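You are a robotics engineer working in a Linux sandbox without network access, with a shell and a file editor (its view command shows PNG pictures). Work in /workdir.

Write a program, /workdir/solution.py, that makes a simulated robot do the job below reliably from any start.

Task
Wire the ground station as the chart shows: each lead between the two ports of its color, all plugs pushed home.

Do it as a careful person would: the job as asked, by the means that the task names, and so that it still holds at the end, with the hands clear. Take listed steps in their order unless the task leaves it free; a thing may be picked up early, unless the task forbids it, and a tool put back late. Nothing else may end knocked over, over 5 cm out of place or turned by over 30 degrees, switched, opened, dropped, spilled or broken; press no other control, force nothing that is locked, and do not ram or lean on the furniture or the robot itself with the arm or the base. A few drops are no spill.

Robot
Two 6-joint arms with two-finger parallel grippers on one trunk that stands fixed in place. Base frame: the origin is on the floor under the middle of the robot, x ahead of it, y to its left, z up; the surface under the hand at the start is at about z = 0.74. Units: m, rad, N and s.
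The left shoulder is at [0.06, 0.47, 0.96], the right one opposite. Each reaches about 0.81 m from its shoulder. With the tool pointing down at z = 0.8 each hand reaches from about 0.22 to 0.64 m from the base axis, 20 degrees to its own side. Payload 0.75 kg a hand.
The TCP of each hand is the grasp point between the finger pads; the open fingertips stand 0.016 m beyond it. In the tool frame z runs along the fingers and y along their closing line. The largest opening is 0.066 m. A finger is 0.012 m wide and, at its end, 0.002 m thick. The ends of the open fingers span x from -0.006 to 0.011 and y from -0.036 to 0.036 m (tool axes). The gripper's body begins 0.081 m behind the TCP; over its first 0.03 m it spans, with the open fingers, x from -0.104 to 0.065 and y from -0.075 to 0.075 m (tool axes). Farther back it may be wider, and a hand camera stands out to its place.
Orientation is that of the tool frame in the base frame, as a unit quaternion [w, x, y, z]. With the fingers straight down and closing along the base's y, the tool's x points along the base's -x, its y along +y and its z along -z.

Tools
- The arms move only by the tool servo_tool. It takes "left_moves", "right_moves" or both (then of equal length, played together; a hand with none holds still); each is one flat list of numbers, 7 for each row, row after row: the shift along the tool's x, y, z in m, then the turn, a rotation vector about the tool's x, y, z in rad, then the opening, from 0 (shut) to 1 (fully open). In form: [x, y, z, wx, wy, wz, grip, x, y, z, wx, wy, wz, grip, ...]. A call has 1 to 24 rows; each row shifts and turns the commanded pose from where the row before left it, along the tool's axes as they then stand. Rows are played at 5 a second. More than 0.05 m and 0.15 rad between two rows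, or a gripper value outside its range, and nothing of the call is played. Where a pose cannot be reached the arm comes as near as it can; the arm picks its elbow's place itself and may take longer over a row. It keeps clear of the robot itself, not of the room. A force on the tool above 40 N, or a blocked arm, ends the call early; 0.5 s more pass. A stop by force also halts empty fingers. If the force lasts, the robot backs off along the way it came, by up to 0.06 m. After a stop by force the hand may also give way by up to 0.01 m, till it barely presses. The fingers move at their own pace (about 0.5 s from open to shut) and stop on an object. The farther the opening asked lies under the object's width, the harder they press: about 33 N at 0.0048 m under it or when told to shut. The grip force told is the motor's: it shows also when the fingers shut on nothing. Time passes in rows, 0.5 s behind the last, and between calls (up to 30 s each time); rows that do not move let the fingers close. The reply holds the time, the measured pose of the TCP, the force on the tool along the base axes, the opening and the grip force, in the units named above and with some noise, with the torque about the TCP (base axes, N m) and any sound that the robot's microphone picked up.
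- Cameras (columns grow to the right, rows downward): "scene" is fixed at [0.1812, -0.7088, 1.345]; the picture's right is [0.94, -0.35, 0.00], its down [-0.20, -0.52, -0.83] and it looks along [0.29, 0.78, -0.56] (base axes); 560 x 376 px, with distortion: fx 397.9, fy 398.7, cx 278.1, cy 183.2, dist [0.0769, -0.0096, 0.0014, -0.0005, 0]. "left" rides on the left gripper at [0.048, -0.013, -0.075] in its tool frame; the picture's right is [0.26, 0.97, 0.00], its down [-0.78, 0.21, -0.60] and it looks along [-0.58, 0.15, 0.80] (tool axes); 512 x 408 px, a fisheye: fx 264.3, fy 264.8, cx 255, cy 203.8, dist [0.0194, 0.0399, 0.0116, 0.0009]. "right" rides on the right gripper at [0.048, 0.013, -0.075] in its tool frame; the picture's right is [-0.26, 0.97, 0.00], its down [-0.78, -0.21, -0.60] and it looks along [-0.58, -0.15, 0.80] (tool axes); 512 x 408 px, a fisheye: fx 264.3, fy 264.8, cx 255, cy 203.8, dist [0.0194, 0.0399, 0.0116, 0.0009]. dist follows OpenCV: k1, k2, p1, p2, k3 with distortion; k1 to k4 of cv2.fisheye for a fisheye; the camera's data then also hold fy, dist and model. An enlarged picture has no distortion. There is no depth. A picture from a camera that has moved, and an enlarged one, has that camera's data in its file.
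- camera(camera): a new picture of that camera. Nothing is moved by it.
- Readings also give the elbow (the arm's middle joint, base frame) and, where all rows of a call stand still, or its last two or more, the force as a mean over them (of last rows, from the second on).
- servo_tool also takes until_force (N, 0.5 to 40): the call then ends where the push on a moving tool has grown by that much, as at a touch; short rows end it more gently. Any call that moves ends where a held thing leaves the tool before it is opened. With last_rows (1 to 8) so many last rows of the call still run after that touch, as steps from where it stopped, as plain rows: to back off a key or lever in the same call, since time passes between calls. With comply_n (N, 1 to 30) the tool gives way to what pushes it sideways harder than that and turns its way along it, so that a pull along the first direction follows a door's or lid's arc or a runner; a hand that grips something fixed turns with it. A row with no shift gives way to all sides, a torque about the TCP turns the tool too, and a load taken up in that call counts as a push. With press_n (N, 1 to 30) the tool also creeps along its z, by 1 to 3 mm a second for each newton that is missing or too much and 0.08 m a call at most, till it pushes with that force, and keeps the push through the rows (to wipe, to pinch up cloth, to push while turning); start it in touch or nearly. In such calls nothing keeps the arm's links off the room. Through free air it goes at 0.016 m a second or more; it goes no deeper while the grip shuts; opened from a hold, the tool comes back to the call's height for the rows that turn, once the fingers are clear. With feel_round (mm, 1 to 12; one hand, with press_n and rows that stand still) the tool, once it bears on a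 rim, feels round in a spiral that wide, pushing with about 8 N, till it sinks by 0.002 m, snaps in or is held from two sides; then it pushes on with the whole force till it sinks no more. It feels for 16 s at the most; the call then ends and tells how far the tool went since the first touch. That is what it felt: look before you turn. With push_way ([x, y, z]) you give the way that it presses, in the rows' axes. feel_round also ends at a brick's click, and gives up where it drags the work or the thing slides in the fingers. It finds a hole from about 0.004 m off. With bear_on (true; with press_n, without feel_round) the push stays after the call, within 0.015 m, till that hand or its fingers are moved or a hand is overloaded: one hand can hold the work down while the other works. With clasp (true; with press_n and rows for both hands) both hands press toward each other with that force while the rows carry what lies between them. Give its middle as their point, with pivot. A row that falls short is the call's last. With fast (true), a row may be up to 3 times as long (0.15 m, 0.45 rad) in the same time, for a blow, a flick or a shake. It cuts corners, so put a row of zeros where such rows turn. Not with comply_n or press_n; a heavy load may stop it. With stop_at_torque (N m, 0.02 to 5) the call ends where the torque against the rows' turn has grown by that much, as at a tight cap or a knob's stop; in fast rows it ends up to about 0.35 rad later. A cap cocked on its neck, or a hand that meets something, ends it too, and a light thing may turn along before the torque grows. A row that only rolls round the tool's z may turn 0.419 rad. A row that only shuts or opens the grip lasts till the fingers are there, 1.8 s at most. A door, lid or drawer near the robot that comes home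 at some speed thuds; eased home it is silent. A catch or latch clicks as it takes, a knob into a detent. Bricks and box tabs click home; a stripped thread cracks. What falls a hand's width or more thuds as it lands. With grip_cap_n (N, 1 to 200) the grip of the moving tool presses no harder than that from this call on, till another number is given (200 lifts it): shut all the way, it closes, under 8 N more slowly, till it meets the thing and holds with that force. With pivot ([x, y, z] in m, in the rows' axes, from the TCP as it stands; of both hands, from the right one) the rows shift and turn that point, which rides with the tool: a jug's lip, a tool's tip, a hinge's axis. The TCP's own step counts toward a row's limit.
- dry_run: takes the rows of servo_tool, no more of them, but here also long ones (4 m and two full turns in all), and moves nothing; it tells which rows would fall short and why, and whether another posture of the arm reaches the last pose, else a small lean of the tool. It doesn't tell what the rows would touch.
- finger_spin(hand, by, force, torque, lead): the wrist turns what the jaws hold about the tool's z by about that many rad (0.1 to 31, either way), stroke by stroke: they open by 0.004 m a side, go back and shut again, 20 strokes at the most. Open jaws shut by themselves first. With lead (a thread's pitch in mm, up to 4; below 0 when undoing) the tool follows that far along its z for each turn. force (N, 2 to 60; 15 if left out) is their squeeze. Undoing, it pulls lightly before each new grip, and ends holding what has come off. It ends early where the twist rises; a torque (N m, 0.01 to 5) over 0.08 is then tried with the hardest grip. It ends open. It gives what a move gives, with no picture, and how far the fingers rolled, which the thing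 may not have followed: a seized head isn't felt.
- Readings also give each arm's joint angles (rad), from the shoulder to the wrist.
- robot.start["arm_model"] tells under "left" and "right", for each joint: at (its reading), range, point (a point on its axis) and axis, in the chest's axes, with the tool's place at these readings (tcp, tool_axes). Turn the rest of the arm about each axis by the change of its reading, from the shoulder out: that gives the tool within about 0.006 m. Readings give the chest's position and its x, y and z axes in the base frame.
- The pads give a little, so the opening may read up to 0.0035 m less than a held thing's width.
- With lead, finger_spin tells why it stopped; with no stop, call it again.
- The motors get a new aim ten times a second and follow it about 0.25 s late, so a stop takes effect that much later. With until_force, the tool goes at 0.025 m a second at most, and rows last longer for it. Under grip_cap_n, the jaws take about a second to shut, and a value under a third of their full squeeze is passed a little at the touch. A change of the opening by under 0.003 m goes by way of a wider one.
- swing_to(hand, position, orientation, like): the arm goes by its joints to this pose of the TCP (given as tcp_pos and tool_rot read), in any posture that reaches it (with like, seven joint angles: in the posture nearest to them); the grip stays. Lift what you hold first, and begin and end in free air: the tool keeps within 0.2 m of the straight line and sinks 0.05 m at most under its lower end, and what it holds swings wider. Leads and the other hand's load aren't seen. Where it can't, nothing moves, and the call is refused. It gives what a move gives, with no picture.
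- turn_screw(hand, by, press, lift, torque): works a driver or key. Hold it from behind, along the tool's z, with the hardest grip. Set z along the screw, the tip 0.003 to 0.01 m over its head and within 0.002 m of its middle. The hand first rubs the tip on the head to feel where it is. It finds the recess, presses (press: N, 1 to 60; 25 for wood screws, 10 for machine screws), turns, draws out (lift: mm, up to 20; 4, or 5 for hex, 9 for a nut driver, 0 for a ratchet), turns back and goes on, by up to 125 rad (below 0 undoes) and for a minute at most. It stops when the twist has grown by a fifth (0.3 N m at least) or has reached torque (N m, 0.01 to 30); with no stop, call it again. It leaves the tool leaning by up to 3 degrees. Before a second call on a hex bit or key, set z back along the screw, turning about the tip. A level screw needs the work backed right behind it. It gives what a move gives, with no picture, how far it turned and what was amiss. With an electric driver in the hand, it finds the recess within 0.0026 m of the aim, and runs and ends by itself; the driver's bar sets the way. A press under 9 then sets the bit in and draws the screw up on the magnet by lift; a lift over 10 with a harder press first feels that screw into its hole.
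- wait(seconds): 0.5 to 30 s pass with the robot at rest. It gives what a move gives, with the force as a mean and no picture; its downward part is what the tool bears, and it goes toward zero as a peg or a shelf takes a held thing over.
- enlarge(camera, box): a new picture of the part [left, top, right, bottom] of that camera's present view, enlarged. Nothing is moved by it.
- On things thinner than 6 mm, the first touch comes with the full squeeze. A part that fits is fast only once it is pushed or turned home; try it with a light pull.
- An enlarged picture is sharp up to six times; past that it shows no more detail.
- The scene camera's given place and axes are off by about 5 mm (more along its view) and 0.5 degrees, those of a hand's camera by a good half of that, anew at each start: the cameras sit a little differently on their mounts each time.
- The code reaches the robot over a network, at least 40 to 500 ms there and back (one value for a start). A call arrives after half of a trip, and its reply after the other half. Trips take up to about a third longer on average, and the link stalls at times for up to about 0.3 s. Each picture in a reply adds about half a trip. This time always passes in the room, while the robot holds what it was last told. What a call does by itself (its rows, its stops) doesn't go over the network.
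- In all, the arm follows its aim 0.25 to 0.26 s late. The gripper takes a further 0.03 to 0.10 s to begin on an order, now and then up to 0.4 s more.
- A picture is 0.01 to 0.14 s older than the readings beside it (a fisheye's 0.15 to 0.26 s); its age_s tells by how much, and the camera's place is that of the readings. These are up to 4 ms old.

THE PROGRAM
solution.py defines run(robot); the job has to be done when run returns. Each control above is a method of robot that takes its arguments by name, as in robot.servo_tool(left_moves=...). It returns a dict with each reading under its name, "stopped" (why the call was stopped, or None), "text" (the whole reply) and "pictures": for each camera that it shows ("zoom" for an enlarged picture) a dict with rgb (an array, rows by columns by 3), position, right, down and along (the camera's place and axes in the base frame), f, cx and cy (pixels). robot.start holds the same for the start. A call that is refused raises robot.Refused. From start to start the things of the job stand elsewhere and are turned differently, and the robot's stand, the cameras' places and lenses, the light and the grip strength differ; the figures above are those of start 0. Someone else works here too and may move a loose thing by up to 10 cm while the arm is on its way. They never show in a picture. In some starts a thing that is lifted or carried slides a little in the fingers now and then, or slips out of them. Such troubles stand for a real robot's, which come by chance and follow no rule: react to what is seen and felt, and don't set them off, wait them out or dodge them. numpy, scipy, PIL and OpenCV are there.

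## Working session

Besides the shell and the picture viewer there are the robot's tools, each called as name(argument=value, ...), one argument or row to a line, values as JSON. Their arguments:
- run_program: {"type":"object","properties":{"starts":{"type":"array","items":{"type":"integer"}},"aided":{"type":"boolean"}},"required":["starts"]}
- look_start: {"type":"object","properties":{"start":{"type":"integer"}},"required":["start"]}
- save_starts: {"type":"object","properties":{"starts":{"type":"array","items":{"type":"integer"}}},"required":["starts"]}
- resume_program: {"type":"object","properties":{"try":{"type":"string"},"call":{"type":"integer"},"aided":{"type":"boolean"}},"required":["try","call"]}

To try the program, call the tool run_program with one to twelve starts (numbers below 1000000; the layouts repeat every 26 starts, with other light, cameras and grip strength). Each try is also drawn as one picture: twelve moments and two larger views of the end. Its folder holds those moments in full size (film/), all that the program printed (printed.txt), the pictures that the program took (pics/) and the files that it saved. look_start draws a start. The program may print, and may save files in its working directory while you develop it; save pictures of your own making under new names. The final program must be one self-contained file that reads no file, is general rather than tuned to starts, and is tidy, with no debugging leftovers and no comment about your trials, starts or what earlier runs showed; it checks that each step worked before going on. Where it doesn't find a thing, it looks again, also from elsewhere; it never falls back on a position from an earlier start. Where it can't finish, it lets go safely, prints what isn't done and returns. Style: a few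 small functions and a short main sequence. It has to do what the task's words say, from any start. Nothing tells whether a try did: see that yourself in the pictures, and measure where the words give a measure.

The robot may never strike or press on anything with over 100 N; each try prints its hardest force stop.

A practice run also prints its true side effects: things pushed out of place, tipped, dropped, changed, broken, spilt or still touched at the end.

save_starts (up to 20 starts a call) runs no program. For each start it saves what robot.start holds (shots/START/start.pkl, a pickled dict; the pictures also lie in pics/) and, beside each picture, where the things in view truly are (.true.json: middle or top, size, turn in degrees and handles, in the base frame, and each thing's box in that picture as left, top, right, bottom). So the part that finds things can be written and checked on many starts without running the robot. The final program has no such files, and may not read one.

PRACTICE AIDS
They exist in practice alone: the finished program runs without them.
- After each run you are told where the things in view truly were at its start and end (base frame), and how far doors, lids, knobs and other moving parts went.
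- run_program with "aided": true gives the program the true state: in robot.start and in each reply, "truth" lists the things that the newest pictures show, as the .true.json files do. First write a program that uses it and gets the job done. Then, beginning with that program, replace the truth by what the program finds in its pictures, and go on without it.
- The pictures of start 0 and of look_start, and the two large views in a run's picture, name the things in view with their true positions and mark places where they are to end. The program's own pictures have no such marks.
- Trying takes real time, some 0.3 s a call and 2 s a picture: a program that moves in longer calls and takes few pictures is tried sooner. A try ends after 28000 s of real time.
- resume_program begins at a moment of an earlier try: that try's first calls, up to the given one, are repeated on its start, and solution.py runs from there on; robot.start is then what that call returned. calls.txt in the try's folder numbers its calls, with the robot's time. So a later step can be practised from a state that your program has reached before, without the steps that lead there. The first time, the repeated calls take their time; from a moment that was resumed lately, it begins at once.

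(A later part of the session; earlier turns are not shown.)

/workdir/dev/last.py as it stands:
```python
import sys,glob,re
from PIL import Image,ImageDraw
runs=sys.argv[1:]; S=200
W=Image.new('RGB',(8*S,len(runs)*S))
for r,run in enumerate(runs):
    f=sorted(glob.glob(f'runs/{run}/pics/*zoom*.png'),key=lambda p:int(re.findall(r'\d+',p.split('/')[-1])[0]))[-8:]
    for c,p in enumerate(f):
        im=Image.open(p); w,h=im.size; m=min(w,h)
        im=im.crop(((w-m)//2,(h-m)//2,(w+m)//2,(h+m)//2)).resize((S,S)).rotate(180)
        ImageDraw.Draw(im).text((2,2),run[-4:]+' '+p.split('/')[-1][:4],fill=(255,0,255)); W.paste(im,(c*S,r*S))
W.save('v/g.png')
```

View /workdir/v/g.png

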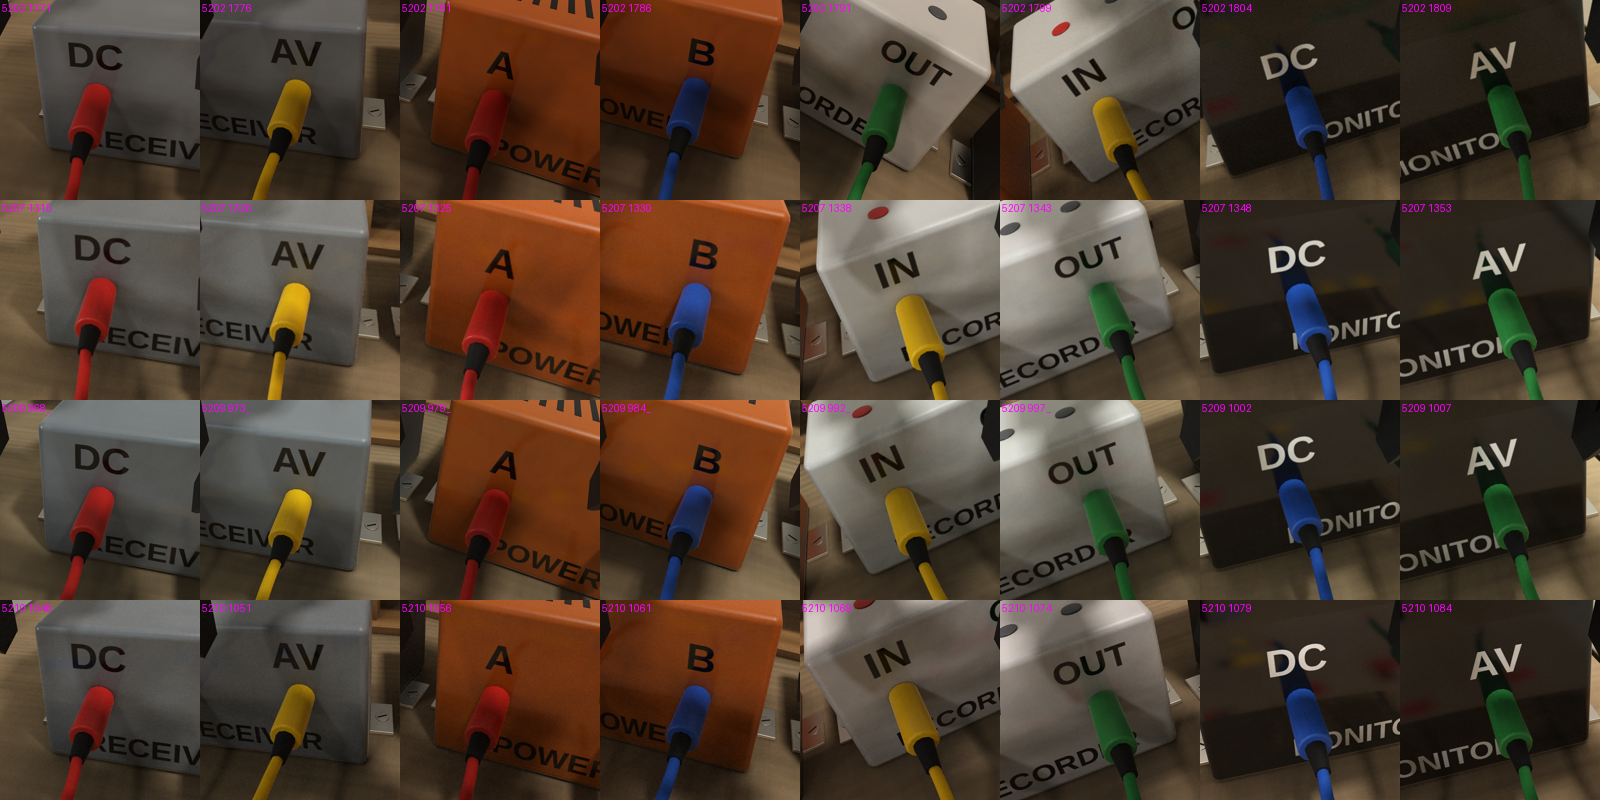

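run_program(
  starts=[5212,5213,5214,5215,5216,5217,5218,5219,5220,5221,5222,5223],
  aided=false,
)

```text
start 5212: the program ran to its end; ended at 1590 s after 1557 calls; force stops 0; side effects: none; picture: runs/043_start5212/film.png
truly, at the start (base frame, m): red lead middle [0.433, 0.111, 0.743]; red plug middle [0.374, 0.352, 0.746], turned -172.0 degrees; red plug middle [0.507, -0.127, 0.746], turned -164.0 degrees; blue lead middle [0.386, -0.001, 0.743]; blue plug middle [0.46, 0.219, 0.746], turned 136.0 degrees; blue plug middle [0.36, -0.244, 0.746], turned 166.0 degrees; yellow lead middle [0.429, 0.023, 0.743]; yellow plug middle [0.405, 0.27, 0.746], turned 168.0 degrees; yellow plug middle [0.465, -0.224, 0.746], turned -173.0 degrees; green lead middle [0.315, -0.008, 0.743]; green plug middle [0.343, 0.24, 0.746], turned 174.0 degrees; green plug middle [0.287, -0.257, 0.746], turned 174.0 degrees; blue stick end middle [0.395, 0.415, 0.759], turned -90.0 degrees; blue stick end middle [0.445, 0.415, 0.759], turned -90.0 degrees; peg block middle [0.42, 0.415, 0.747], turned -90.0 degrees; stick gimbal middle [0.38, 0.485, 0.762], turned -90.0 degrees
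truly, at the end (base frame, m): red lead middle [0.406, 0.153, 0.755]; red plug middle [0.517, 0.271, 0.78], turned 90.0 degrees; red plug middle [0.517, 0.115, 0.78], turned -90.0 degrees; blue lead middle [0.413, -0.058, 0.757]; blue plug middle [0.517, 0.055, 0.78], turned 90.0 degrees; blue plug middle [0.517, -0.21, 0.78], turned -88.0 degrees; yellow lead middle [0.399, 0.088, 0.758]; yellow plug middle [0.519, 0.21, 0.78], turned 91.0 degrees; yellow plug middle [0.519, -0.04, 0.78], turned -89.0 degrees; green lead middle [0.392, -0.183, 0.758]; green plug middle [0.519, -0.1, 0.78], turned 90.0 degrees; green plug middle [0.519, -0.27, 0.78], turned -89.0 degrees; blue stick end middle [0.395, 0.415, 0.759], turned -90.0 degrees; peg block middle [0.42, 0.415, 0.747], turned -90.0 degrees; blue stick end middle [0.445, 0.415, 0.759], turned -90.0 degrees; stick gimbal middle [0.38, 0.485, 0.762], turned -90.0 degrees
the fingers caught more than the red lead
the yellow plug sits badly in the fingers
the green plug sits badly in the fingers
All eight plugs are home.

start 5213: the program ran to its end; ended at 1024 s after 881 calls; force stops 0; side effects: none; picture: runs/043_start5213/film.png
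truly, at the start (base frame, m): red lead middle [0.349, 0.025, 0.743]; red plug middle [0.317, 0.27, 0.746], turned -173.0 degrees; red plug middle [0.381, -0.219, 0.746], turned -175.0 degrees; blue lead middle [0.36, 0.045, 0.744]; blue plug middle [0.424, 0.284, 0.746], turned 169.0 degrees; blue plug middle [0.313, -0.194, 0.746], turned 178.0 degrees; yellow lead middle [0.41, -0.093, 0.743]; yellow plug middle [0.411, 0.157, 0.746], turned 175.0 degrees; yellow plug middle [0.419, -0.343, 0.746], turned -178.0 degrees; green lead middle [0.273, -0.076, 0.743]; green plug middle [0.241, 0.172, 0.746], turned -173.0 degrees; green plug middle [0.304, -0.324, 0.746], turned -173.0 degrees; blue stick end middle [0.395, 0.365, 0.759], turned -90.0 degrees; blue stick end middle [0.445, 0.365, 0.759], turned -90.0 degrees; peg block middle [0.42, 0.365, 0.747], turned -90.0 degrees
truly, at the end (base frame, m): red lead middle [0.391, 0.14, 0.758]; red plug middle [0.516, 0.22, 0.78], turned 87.0 degrees; red plug middle [0.517, 0.065, 0.78], turned -91.0 degrees; blue lead middle [0.405, -0.125, 0.758]; blue plug middle [0.517, 0.005, 0.78], turned 90.0 degrees; blue plug middle [0.517, -0.26, 0.78], turned -90.0 degrees; yellow lead middle [0.4, 0.029, 0.758]; yellow plug middle [0.519, 0.16, 0.78], turned 91.0 degrees; yellow plug middle [0.519, -0.09, 0.78], turned -90.0 degrees; green lead middle [0.392, -0.234, 0.759]; green plug middle [0.519, -0.15, 0.78], turned 89.0 degrees; green plug middle [0.519, -0.32, 0.78], turned -90.0 degrees; blue stick end middle [0.395, 0.365, 0.759], turned -90.0 degrees; peg block middle [0.42, 0.365, 0.747], turned -90.0 degrees; blue stick end middle [0.445, 0.365, 0.759], turned -90.0 degrees; stick gimbal middle [0.38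, 0.435, 0.762], turned -90.0 degrees
All eight plugs are home.

start 5214: the program ran to its end; ended at 1241 s after 1146 calls; force stops 0; side effects: none; picture: runs/043_start5214/film.png
truly, at the start (base frame, m): red lead middle [0.417, -0.08, 0.744]; red plug middle [0.467, 0.161, 0.746], turned 170.0 degrees; red plug middle [0.369, -0.321, 0.746], turned 172.0 degrees; blue lead middle [0.428, -0.157, 0.744]; blue plug middle [0.485, 0.083, 0.746], turned 169.0 degrees; blue plug middle [0.367, -0.394, 0.746], turned 168.0 degrees; yellow lead middle [0.436, -0.117, 0.743]; yellow plug middle [0.406, 0.132, 0.746], turned -177.0 degrees; yellow plug middle [0.456, -0.365, 0.746], turned -176.0 degrees; green lead middle [0.296, -0.055, 0.743]; green plug middle [0.308, 0.194, 0.746], turned 177.0 degrees; green plug middle [0.284, -0.305, 0.746], turned 177.0 degrees; blue stick end middle [0.395, 0.315, 0.759], turned -90.0 degrees; blue stick end middle [0.445, 0.315, 0.759], turned -90.0 degrees; peg block middle [0.42, 0.315, 0.747], turned -90.0 degrees; stick gimbal middle [0.38, 0.385, 0.762], turned -90.0 degrees
truly, at the end (base frame, m): red lead middle [0.391, 0.085, 0.758]; red plug middle [0.517, 0.17, 0.78], turned 90.0 degrees; red plug middle [0.517, 0.015, 0.78], turned -84.0 degrees; blue lead middle [0.41, -0.191, 0.757]; blue plug middle [0.517, -0.045, 0.78], turned 91.0 degrees; blue plug middle [0.516, -0.31, 0.78], turned -92.0 degrees; yellow lead middle [0.401, -0.015, 0.756]; yellow plug middle [0.519, 0.11, 0.78], turned 90.0 degrees; yellow plug middle [0.519, -0.14, 0.78], turned -91.0 degrees; green lead middle [0.392, -0.284, 0.759]; green plug middle [0.519, -0.2, 0.78], turned 89.0 degrees; green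 plug middle [0.519, -0.37, 0.78], turned -89.0 degrees; blue stick end middle [0.395, 0.315, 0.759], turned -90.0 degrees; stick gimbal middle [0.38, 0.385, 0.762], turned -90.0 degrees; peg block middle [0.42, 0.315, 0.747], turned -90.0 degrees; blue stick end middle [0.445, 0.315, 0.759], turned -90.0 degrees
from close by, the yellow plug did not lie to hand
from close by, the yellow plug did not lie to hand
All eight plugs are home.

start 5215: the program ran to its end; ended at 1045 s after 1037 calls; force stops 0; side effects: none; picture: runs/043_start5215/film.png
truly, at the start (base frame, m): red lead middle [0.336, 0.199, 0.743]; red plug middle [0.287, 0.442, 0.746], turned -169.0 degrees; red plug middle [0.385, -0.044, 0.746], turned -169.0 degrees; blue lead middle [0.313, 0.033, 0.743]; blue plug middle [0.306, 0.281, 0.746], turned -178.0 degrees; blue plug middle [0.322, -0.214, 0.746], turned -178.0 degrees; yellow lead middle [0.442, 0.032, 0.743]; yellow plug middle [0.49, 0.277, 0.746], turned 169.0 degrees; yellow plug middle [0.392, -0.213, 0.746], turned 169.0 degrees; green lead middle [0.237, 0.116, 0.743]; green plug middle [0.233, 0.366, 0.746], turned -179.0 degrees; green plug middle [0.24, -0.134, 0.746], turned -179.0 degrees; blue stick end middle [0.395, 0.465, 0.759], turned -90.0 degrees; blue stick end middle [0.445, 0.465, 0.759], turned -90.0 degrees; peg block middle [0.42, 0.465, 0.747], turned -90.0 degrees; stick gimbal middle [0.38, 0.535, 0.762], turned -90.0 degrees
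truly, at the end (base frame, m): red lead middle [0.391, 0.24, 0.759]; red plug middle [0.517, 0.32, 0.78], turned 90.0 degrees; red plug middle [0.517, 0.166, 0.78], turned -91.0 degrees; blue lead middle [0.405, -0.028, 0.758]; blue plug middle [0.517, 0.105, 0.78], turned 89.0 degrees; blue plug middle [0.517, -0.16, 0.78], turned -89.0 degrees; yellow lead middle [0.4, 0.137, 0.757]; yellow plug middle [0.519, 0.26, 0.78], turned 91.0 degrees; yellow plug middle [0.519, 0.01, 0.78], turned -90.0 degrees; green lead middle [0.392, -0.133, 0.758]; green plug middle [0.519, -0.05, 0.78], turned 89.0 degrees; green plug middle [0.519, -0.22, 0.78], turned -90.0 degrees; blue stick end middle [0.395, 0.465, 0.759], turned -90.0 degrees; peg block middle [0.42, 0.465, 0.747], turned -90.0 degrees; blue stick end middle [0.445, 0.465, 0.759], turned -90.0 degrees; stick gimbal middle [0.38, 0.535, 0.762], turned -90.0 degrees
the blue plug sits badly in the fingers
All eight plugs are home.

start 5216: the program ran to its end; ended at 1049 s after 929 calls; force stops 0; side effects: none; picture: runs/043_start5216/film.png
truly, at the start (base frame, m): red lead middle [0.35, 0.16, 0.743]; red plug middle [0.333, 0.407, 0.746], turned -176.0 degrees; red plug middle [0.368, -0.087, 0.746], turned -176.0 degrees; blue lead middle [0.328, 0.044, 0.743]; blue plug middle [0.296, 0.29, 0.746], turned -172.0 degrees; blue plug middle [0.363, -0.201, 0.746], turned -172.0 degrees; yellow lead middle [0.414, 0.151, 0.743]; yellow plug middle [0.401, 0.401, 0.746], turned -177.0 degrees; yellow plug middle [0.424, -0.099, 0.746], turned -177.0 degrees; green lead middle [0.271, 0.223, 0.743]; green plug middle [0.281, 0.473, 0.746], turned 178.0 degrees; green plug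 middle [0.262, -0.027, 0.746], turned 178.0 degrees; blue stick end middle [0.395, 0.515, 0.759], turned -90.0 degrees; blue stick end middle [0.445, 0.515, 0.759], turned -90.0 degrees; peg block middle [0.42, 0.515, 0.747], turned -90.0 degrees
truly, at the end (base frame, m): red lead middle [0.392, 0.288, 0.759]; red plug middle [0.517, 0.37, 0.78], turned 86.0 degrees; red plug middle [0.517, 0.215, 0.78], turned -89.0 degrees; blue lead middle [0.405, 0.019, 0.756]; blue plug middle [0.517, 0.155, 0.78], turned 90.0 degrees; yellow lead middle [0.4, 0.185, 0.756]; yellow plug middle [0.519, 0.31, 0.78], turned 92.0 degrees; yellow plug middle [0.519, 0.06, 0.78], turned -89.0 degrees; green lead middle [0.393, -0.093, 0.761]; green plug middle [0.519, 0.0, 0.78], turned -90.0 degrees; green plug middle [0.519, -0.17, 0.78], turned 91.0 degrees; blue stick end middle [0.395, 0.515, 0.759], turned -90.0 degrees; wire guard middle [0.363, -0.6, 0.833], turned -90.0 degrees; peg block middle [0.42, 0.515, 0.747], turned -90.0 degrees; blue stick end middle [0.445, 0.515, 0.759], turned -90.0 degrees; cracked propeller middle [0.363, -0.6, 0.806], turned -90.0 degrees
All eight plugs are home.

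start 5217: the program ran to its end; ended at 1148 s after 1136 calls; force stops 0; side effects: none; picture: runs/043_start5217/film.png
truly, at the start (base frame, m): red lead middle [0.43, 0.056, 0.743]; red plug middle [0.479, 0.281, 0.746], turned -167.0 degrees; red plug middle [0.374, -0.171, 0.746], turned -177.0 degrees; blue lead middle [0.354, 0.093, 0.743]; blue plug middle [0.394, 0.338, 0.746], turned 171.0 degrees; blue plug middle [0.317, -0.152, 0.746], turned 171.0 degrees; yellow lead middle [0.42, -0.013, 0.744]; yellow plug middle [0.426, 0.237, 0.746], turned 174.0 degrees; yellow plug middle [0.417, -0.263, 0.746], turned 179.0 degrees; green lead middle [0.275, 0.071, 0.743]; green plug middle [0.282, 0.321, 0.746], turned 179.0 degrees; green plug middle [0.269, -0.179, 0.746], turned 178.0 degrees; blue stick end middle [0.395, 0.415, 0.759], turned -90.0 degrees; blue stick end middle [0.445, 0.415, 0.759], turned -90.0 degrees; peg block middle [0.42, 0.415, 0.747], turned -90.0 degrees; stick gimbal middle [0.38, 0.485, 0.762], turned -90.0 degrees
truly, at the end (base frame, m): red lead middle [0.398, 0.168, 0.755]; red plug middle [0.517, 0.27, 0.78], turned 91.0 degrees; red plug middle [0.517, 0.115, 0.78], turned -91.0 degrees; blue lead middle [0.426, -0.035, 0.761]; blue plug middle [0.517, 0.055, 0.78], turned 90.0 degrees; blue plug middle [0.517, -0.21, 0.78], turned -90.0 degrees; yellow lead middle [0.405, 0.086, 0.756]; yellow plug middle [0.519, 0.21, 0.78], turned -89.0 degrees; yellow plug middle [0.519, -0.04, 0.78], turned 90.0 degrees; green lead middle [0.392, -0.184, 0.759]; green plug middle [0.519, -0.1, 0.78], turned 89.0 degrees; green plug middle [0.519, -0.27, 0.78], turned -90.0 degrees; blue stick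 end middle [0.395, 0.415, 0.759], turned -90.0 degrees; peg block middle [0.42, 0.415, 0.747], turned -90.0 degrees; blue stick end middle [0.445, 0.415, 0.759], turned -90.0 degrees; stick gimbal middle [0.38, 0.485, 0.762], turned -90.0 degrees
All eight plugs are home.

start 5218: the program ran to its end; ended at 1205 s after 1173 calls; force stops 0; side effects: none; picture: runs/043_start5218/film.png
truly, at the start (base frame, m): red lead middle [0.447, -0.027, 0.744]; red plug middle [0.49, 0.216, 0.746], turned 166.0 degrees; red plug middle [0.445, -0.273, 0.746], turned -172.0 degrees; blue lead middle [0.411, -0.128, 0.744]; blue plug middle [0.467, 0.109, 0.746], turned 165.0 degrees; blue plug middle [0.351, -0.363, 0.746], turned 171.0 degrees; yellow lead middle [0.393, -0.04, 0.744]; yellow plug middle [0.321, 0.198, 0.746], turned -167.0 degrees; yellow plug middle [0.461, -0.277, 0.746], turned -172.0 degrees; green lead middle [0.226, -0.118, 0.743]; green plug middle [0.227, 0.133, 0.746], turned 180.0 degrees; green plug middle [0.225, -0.367, 0.746], turned 180.0 degrees; blue stick end middle [0.395, 0.315, 0.759], turned -90.0 degrees; blue stick end middle [0.445, 0.315, 0.759], turned -90.0 degrees; peg block middle [0.42, 0.315, 0.747], turned -90.0 degrees; stick gimbal middle [0.38, 0.385, 0.762], turned -90.0 degrees
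truly, at the end (base frame, m): red lead middle [0.41, 0.044, 0.758]; red plug middle [0.517, 0.17, 0.78], turned 93.0 degrees; red plug middle [0.517, 0.015, 0.78], turned -84.0 degrees; blue lead middle [0.407, -0.166, 0.756]; blue plug middle [0.517, -0.045, 0.78], turned 88.0 degrees; blue plug middle [0.517, -0.31, 0.78], turned -89.0 degrees; yellow lead middle [0.399, -0.013, 0.759]; yellow plug middle [0.519, 0.11, 0.78], turned 90.0 degrees; yellow plug middle [0.519, -0.14, 0.78], turned -88.0 degrees; green lead middle [0.391, -0.29, 0.762]; green plug middle [0.519, -0.2, 0.78], turned 90.0 degrees; green plug middle [0.519, -0.37, 0.78], turned 90.0 degrees; blue stick end middle [0.395, 0.315, 0.759], turned -90.0 degrees; stick gimbal middle [0.38, 0.385, 0.762], turned -90.0 degrees; peg block middle [0.42, 0.315, 0.747], turned -90.0 degrees; blue stick end middle [0.445, 0.315, 0.759], turned -90.0 degrees
All eight plugs are home.

start 5219: the program ran to its end; ended at 1265 s after 999 calls; force stops 1, the hardest at 40 N; side effects: none; picture: runs/043_start5219/film.png
truly, at the start (base frame, m): red lead middle [0.452, 0.066, 0.743]; red plug middle [0.418, 0.311, 0.746], turned -172.0 degrees; red plug middle [0.487, -0.179, 0.746], turned -172.0 degrees; blue lead middle [0.325, 0.032, 0.743]; blue plug middle [0.295, 0.274, 0.746], turned -170.0 degrees; blue plug middle [0.332, -0.212, 0.746], turned -175.0 degrees; yellow lead middle [0.384, 0.081, 0.743]; yellow plug middle [0.336, 0.326, 0.746], turned -169.0 degrees; yellow plug middle [0.43, -0.165, 0.746], turned -169.0 degrees; green lead middle [0.331, 0.008, 0.744]; green plug middle [0.261, 0.244, 0.746], turned -169.0 degrees; green plug middle [0.378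, -0.232, 0.746], turned 179.0 degrees; blue stick end middle [0.395, 0.415, 0.759], turned -90.0 degrees; blue stick end middle [0.445, 0.415, 0.759], turned -90.0 degrees; wiring chart middle [0.71, 0.072, 0.923], turned -97.0 degrees; peg block middle [0.42, 0.415, 0.747], turned -90.0 degrees
truly, at the end (base frame, m): red lead middle [0.394, 0.181, 0.757]; red plug middle [0.517, 0.27, 0.78], turned 89.0 degrees; red plug middle [0.517, 0.115, 0.78], turned -90.0 degrees; blue lead middle [0.405, -0.079, 0.757]; blue plug middle [0.517, 0.055, 0.779], turned 93.0 degrees; blue plug middle [0.517, -0.21, 0.78], turned -91.0 degrees; yellow lead middle [0.399, 0.086, 0.758]; yellow plug middle [0.519, 0.21, 0.78], turned 91.0 degrees; yellow plug middle [0.519, -0.04, 0.78], turned -90.0 degrees; green lead middle [0.392, -0.188, 0.758]; green plug middle [0.519, -0.1, 0.78], turned 90.0 degrees; green plug middle [0.519, -0.27, 0.78], turned -89.0 degrees; blue stick end middle [0.395, 0.415, 0.759], turned -90.0 degrees; peg block middle [0.42, 0.415, 0.747], turned -90.0 degrees; blue stick end middle [0.445, 0.415, 0.759], turned -90.0 degrees; stick gimbal middle [0.38, 0.485, 0.762], turned -90.0 degrees
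the right arm did not get through: stopped in row 1 (right hand): the force on the tool passed its limit at 40 N (the readings are from after the stop); the commanded pose is now the measured one
All eight plugs are home.

start 5220: the program ran to its end; ended at 1045 s after 947 calls; force stops 0; side effects: none; picture: runs/043_start5220/film.png
truly, at the start (base frame, m): red lead middle [0.494, 0.183, 0.743]; red plug middle [0.515, 0.43, 0.746], turned 175.0 degrees; red plug middle [0.473, -0.064, 0.746], turned 175.0 degrees; blue lead middle [0.338, 0.115, 0.743]; blue plug middle [0.33, 0.362, 0.746], turned -178.0 degrees; blue plug middle [0.349, -0.133, 0.746], turned -178.0 degrees; yellow lead middle [0.423, 0.14, 0.743]; yellow plug middle [0.455, 0.388, 0.746], turned 172.0 degrees; yellow plug middle [0.389, -0.108, 0.746], turned 172.0 degrees; green lead middle [0.268, 0.103, 0.743]; green plug middle [0.245, 0.352, 0.746], turned -175.0 degrees; green plug middle [0.291, -0.146, 0.746], turned -175.0 degrees; blue stick end middle [0.395, 0.515, 0.759], turned -90.0 degrees
truly, at the end (base frame, m): red lead middle [0.391, 0.284, 0.758]; red plug middle [0.517, 0.37, 0.78], turned 90.0 degrees; red plug middle [0.517, 0.215, 0.78], turned -90.0 degrees; blue lead middle [0.405, 0.022, 0.757]; blue plug middle [0.517, 0.155, 0.78], turned 90.0 degrees; yellow lead middle [0.4, 0.185, 0.756]; yellow plug middle [0.519, 0.31, 0.78], turned 90.0 degrees; yellow plug middle [0.519, 0.06, 0.78], turned -91.0 degrees; green lead middle [0.392, -0.082, 0.759]; green plug middle [0.519, 0.001, 0.78], turned 89.0 degrees; green plug middle [0.519, -0.17, 0.78], turned -90.0 degrees; blue stick end middle [0.395, 0.515, 0.759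], turned -90.0 degrees; wire guard middle [0.363, -0.6, 0.833], turned -90.0 degrees; peg block middle [0.42, 0.515, 0.747], turned -90.0 degrees; blue stick end middle [0.445, 0.515, 0.759], turned -90.0 degrees; cracked propeller middle [0.363, -0.6, 0.806], turned -90.0 degrees
All eight plugs are home.

start 5221: the program ran to its end; ended at 989 s after 943 calls; force stops 0; side effects: none; picture: runs/043_start5221/film.png
truly, at the start (base frame, m): red lead middle [0.435, 0.065, 0.744]; red plug middle [0.406, 0.31, 0.746], turned -173.0 degrees; red plug middle [0.463, -0.18, 0.746], turned -173.0 degrees; blue lead middle [0.306, 0.011, 0.743]; blue plug middle [0.304, 0.259, 0.746], turned -179.0 degrees; blue plug middle [0.31, -0.236, 0.746], turned -179.0 degrees; yellow lead middle [0.453, -0.001, 0.743]; yellow plug middle [0.513, 0.24, 0.746], turned 170.0 degrees; yellow plug middle [0.402, -0.244, 0.746], turned 180.0 degrees; green lead middle [0.255, 0.035, 0.743]; green plug middle [0.235, 0.284, 0.746], turned -175.0 degrees; green plug middle [0.275, -0.214, 0.746], turned -175.0 degrees; blue stick end middle [0.395, 0.415, 0.759], turned -90.0 degrees; blue stick end middle [0.445, 0.415, 0.759], turned -90.0 degrees; peg block middle [0.42, 0.415, 0.747], turned -90.0 degrees
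truly, at the end (base frame, m): red lead middle [0.4, 0.17, 0.763]; red plug middle [0.516, 0.27, 0.78], turned 88.0 degrees; red plug middle [0.517, 0.116, 0.78], turned -92.0 degrees; blue lead middle [0.405, -0.079, 0.757]; blue plug middle [0.517, 0.055, 0.78], turned 89.0 degrees; blue plug middle [0.517, -0.21, 0.78], turned -91.0 degrees; yellow lead middle [0.401, 0.096, 0.757]; yellow plug middle [0.519, 0.21, 0.78], turned 91.0 degrees; yellow plug middle [0.519, -0.04, 0.78], turned -88.0 degrees; green lead middle [0.392, -0.183, 0.759]; green plug middle [0.519, -0.1, 0.78], turned 88.0 degrees; green plug middle [0.519, -0.27, 0.78], turned -89.0 degrees; blue stick end middle [0.395, 0.415, 0.759], turned -90.0 degrees; peg block middle [0.42, 0.415, 0.747], turned -90.0 degrees; blue stick end middle [0.445, 0.415, 0.759], turned -90.0 degrees; stick gimbal middle [0.38, 0.485, 0.762], turned -90.0 degrees
All eight plugs are home.

start 5222: the program ran to its end; ended at 1058 s after 1104 calls; force stops 0; side effects: none; picture: runs/043_start5222/film.png
truly, at the start (base frame, m): red lead middle [0.426, -0.017, 0.744]; red plug middle [0.488, 0.221, 0.746], turned 168.0 degrees; red plug middle [0.381, -0.257, 0.746], turned 175.0 degrees; blue lead middle [0.35, 0.108, 0.743]; blue plug middle [0.301, 0.349, 0.746], turned -172.0 degrees; blue plug middle [0.389, -0.134, 0.746], turned -174.0 degrees; yellow lead middle [0.437, 0.013, 0.743]; yellow plug middle [0.439, 0.262, 0.746], turned 177.0 degrees; yellow plug middle [0.443, -0.233, 0.746], turned 178.0 degrees; green lead middle [0.331, 0.175, 0.743]; green plug middle [0.331, 0.423, 0.746], turned -178.0 degrees; green plug middle [0.344, -0.073, 0.746], turned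 -172.0 degrees; blue stick end middle [0.395, 0.465, 0.759], turned -90.0 degrees; blue stick end middle [0.445, 0.465, 0.759], turned -90.0 degrees; peg block middle [0.42, 0.465, 0.747], turned -90.0 degrees; stick gimbal middle [0.38, 0.535, 0.762], turned -90.0 degrees
truly, at the end (base frame, m): red lead middle [0.393, 0.226, 0.757]; red plug middle [0.517, 0.32, 0.78], turned 90.0 degrees; red plug middle [0.517, 0.165, 0.78], turned -87.0 degrees; blue lead middle [0.427, -0.065, 0.766]; blue plug middle [0.516, 0.105, 0.779], turned 99.0 degrees; blue plug middle [0.517, -0.16, 0.78], turned -87.0 degrees; yellow lead middle [0.4, 0.131, 0.757]; yellow plug middle [0.519, 0.26, 0.78], turned 91.0 degrees; yellow plug middle [0.519, 0.01, 0.78], turned -87.0 degrees; green lead middle [0.394, -0.155, 0.76]; green plug middle [0.519, -0.05, 0.78], turned -91.0 degrees; green plug middle [0.519, -0.22, 0.78], turned 91.0 degrees; blue stick end middle [0.395, 0.465, 0.759], turned -90.0 degrees; peg block middle [0.42, 0.465, 0.747], turned -90.0 degrees; blue stick end middle [0.445, 0.465, 0.759], turned -90.0 degrees; stick gimbal middle [0.38, 0.535, 0.762], turned -90.0 degrees
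All eight plugs are home.

start 5223: the program ran to its end; ended at 1092 s after 997 calls; force stops 0; side effects: none; picture: runs/043_start5223/film.png
truly, at the start (base frame, m): red lead middle [0.371, 0.013, 0.743]; red plug middle [0.389, 0.26, 0.746], turned 176.0 degrees; red plug middle [0.353, -0.234, 0.746], turned 176.0 degrees; blue lead middle [0.41, 0.064, 0.743]; blue plug middle [0.425, 0.312, 0.746], turned 177.0 degrees; blue plug middle [0.398, -0.183, 0.746], turned 177.0 degrees; yellow lead middle [0.47, -0.028, 0.743]; yellow plug middle [0.444, 0.221, 0.746], turned -174.0 degrees; yellow plug middle [0.494, -0.277, 0.746], turned -174.0 degrees; green lead middle [0.308, 0.071, 0.743]; green plug middle [0.351, 0.318, 0.746], turned 170.0 degrees; green plug middle [0.266, -0.175, 0.746], turned 170.0 degrees; blue stick end middle [0.395, 0.415, 0.759], turned -90.0 degrees; blue stick end middle [0.445, 0.415, 0.759], turned -90.0 degrees; peg block middle [0.42, 0.415, 0.747], turned -90.0 degrees; wiring chart middle [0.697, 0.064, 0.923], turned -83.0 degrees
truly, at the end (base frame, m): red lead middle [0.393, 0.177, 0.757]; red plug middle [0.517, 0.27, 0.78], turned 91.0 degrees; red plug middle [0.516, 0.115, 0.779], turned -86.0 degrees; blue lead middle [0.405, -0.079, 0.757]; blue plug middle [0.517, 0.055, 0.779], turned 96.0 degrees; blue plug middle [0.517, -0.21, 0.78], turned -87.0 degrees; yellow lead middle [0.4, 0.087, 0.756]; yellow plug middle [0.519, 0.21, 0.78], turned 92.0 degrees; yellow plug middle [0.519, -0.04, 0.78], turned -89.0 degrees; green lead middle [0.394, -0.19, 0.758]; green plug middle [0.519, -0.1, 0.78], turned 90.0 degrees; green plug middle [0.519, -0.27, 0.78], turned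 -89.0 degrees; blue stick end middle [0.395, 0.415, 0.759], turned -90.0 degrees; peg block middle [0.42, 0.415, 0.747], turned -90.0 degrees; blue stick end middle [0.445, 0.415, 0.759], turned -90.0 degrees; stick gimbal middle [0.38, 0.485, 0.762], turned -90.0 degrees
All eight plugs are home.
```

```bash
cd /workdir && cmp solution.py dev/final_042.py && echo same && python3 dev/last.py 043_start5216 043_start5220; ls -la v/g.png
```

```text
same
-rw-r--r-- 1 agent agent 812153 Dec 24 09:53 v/g.png
```

View /workdir/v/g.png

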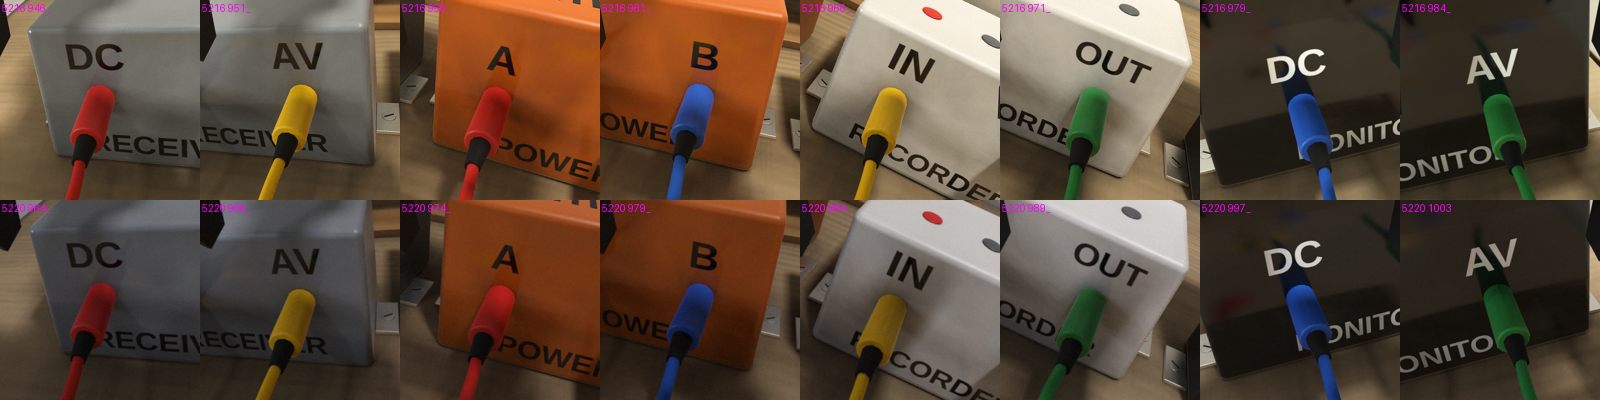

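```bash
cd /workdir && cat dev/last.py; ls -d */043_start5216 */043_start5220 2>/dev/null; for s in 5216 5220; do d=$(ls -d */043_start$s); echo == $d; ls $d; tail -25 $d/printed.txt; done
```

```text
import sys,glob,re
from PIL import Image,ImageDraw
runs=sys.argv[1:]; S=200
W=Image.new('RGB',(8*S,len(runs)*S))
for r,run in enumerate(runs):
    f=sorted(glob.glob(f'runs/{run}/pics/*zoom*.png'),key=lambda p:int(re.findall(r'\d+',p.split('/')[-1])[0]))[-8:]
    for c,p in enumerate(f):
        im=Image.open(p); w,h=im.size; m=min(w,h)
        im=im.crop(((w-m)//2,(h-m)//2,(w+m)//2,(h+m)//2)).resize((S,S)).rotate(180)
        ImageDraw.Draw(im).text((2,2),run[-4:]+' '+p.split('/')[-1][:4],fill=(255,0,255)); W.paste(im,(c*S,r*S))
W.save('v/g.png')
runs/043_start5216
runs/043_start5220
== runs/043_start5216
calls.txt
film
film.png
pics
printed.txt
solution.py
All eight plugs are home.
== runs/043_start5220
calls.txt
film
film.png
pics
printed.txt
solution.py
All eight plugs are home.
```

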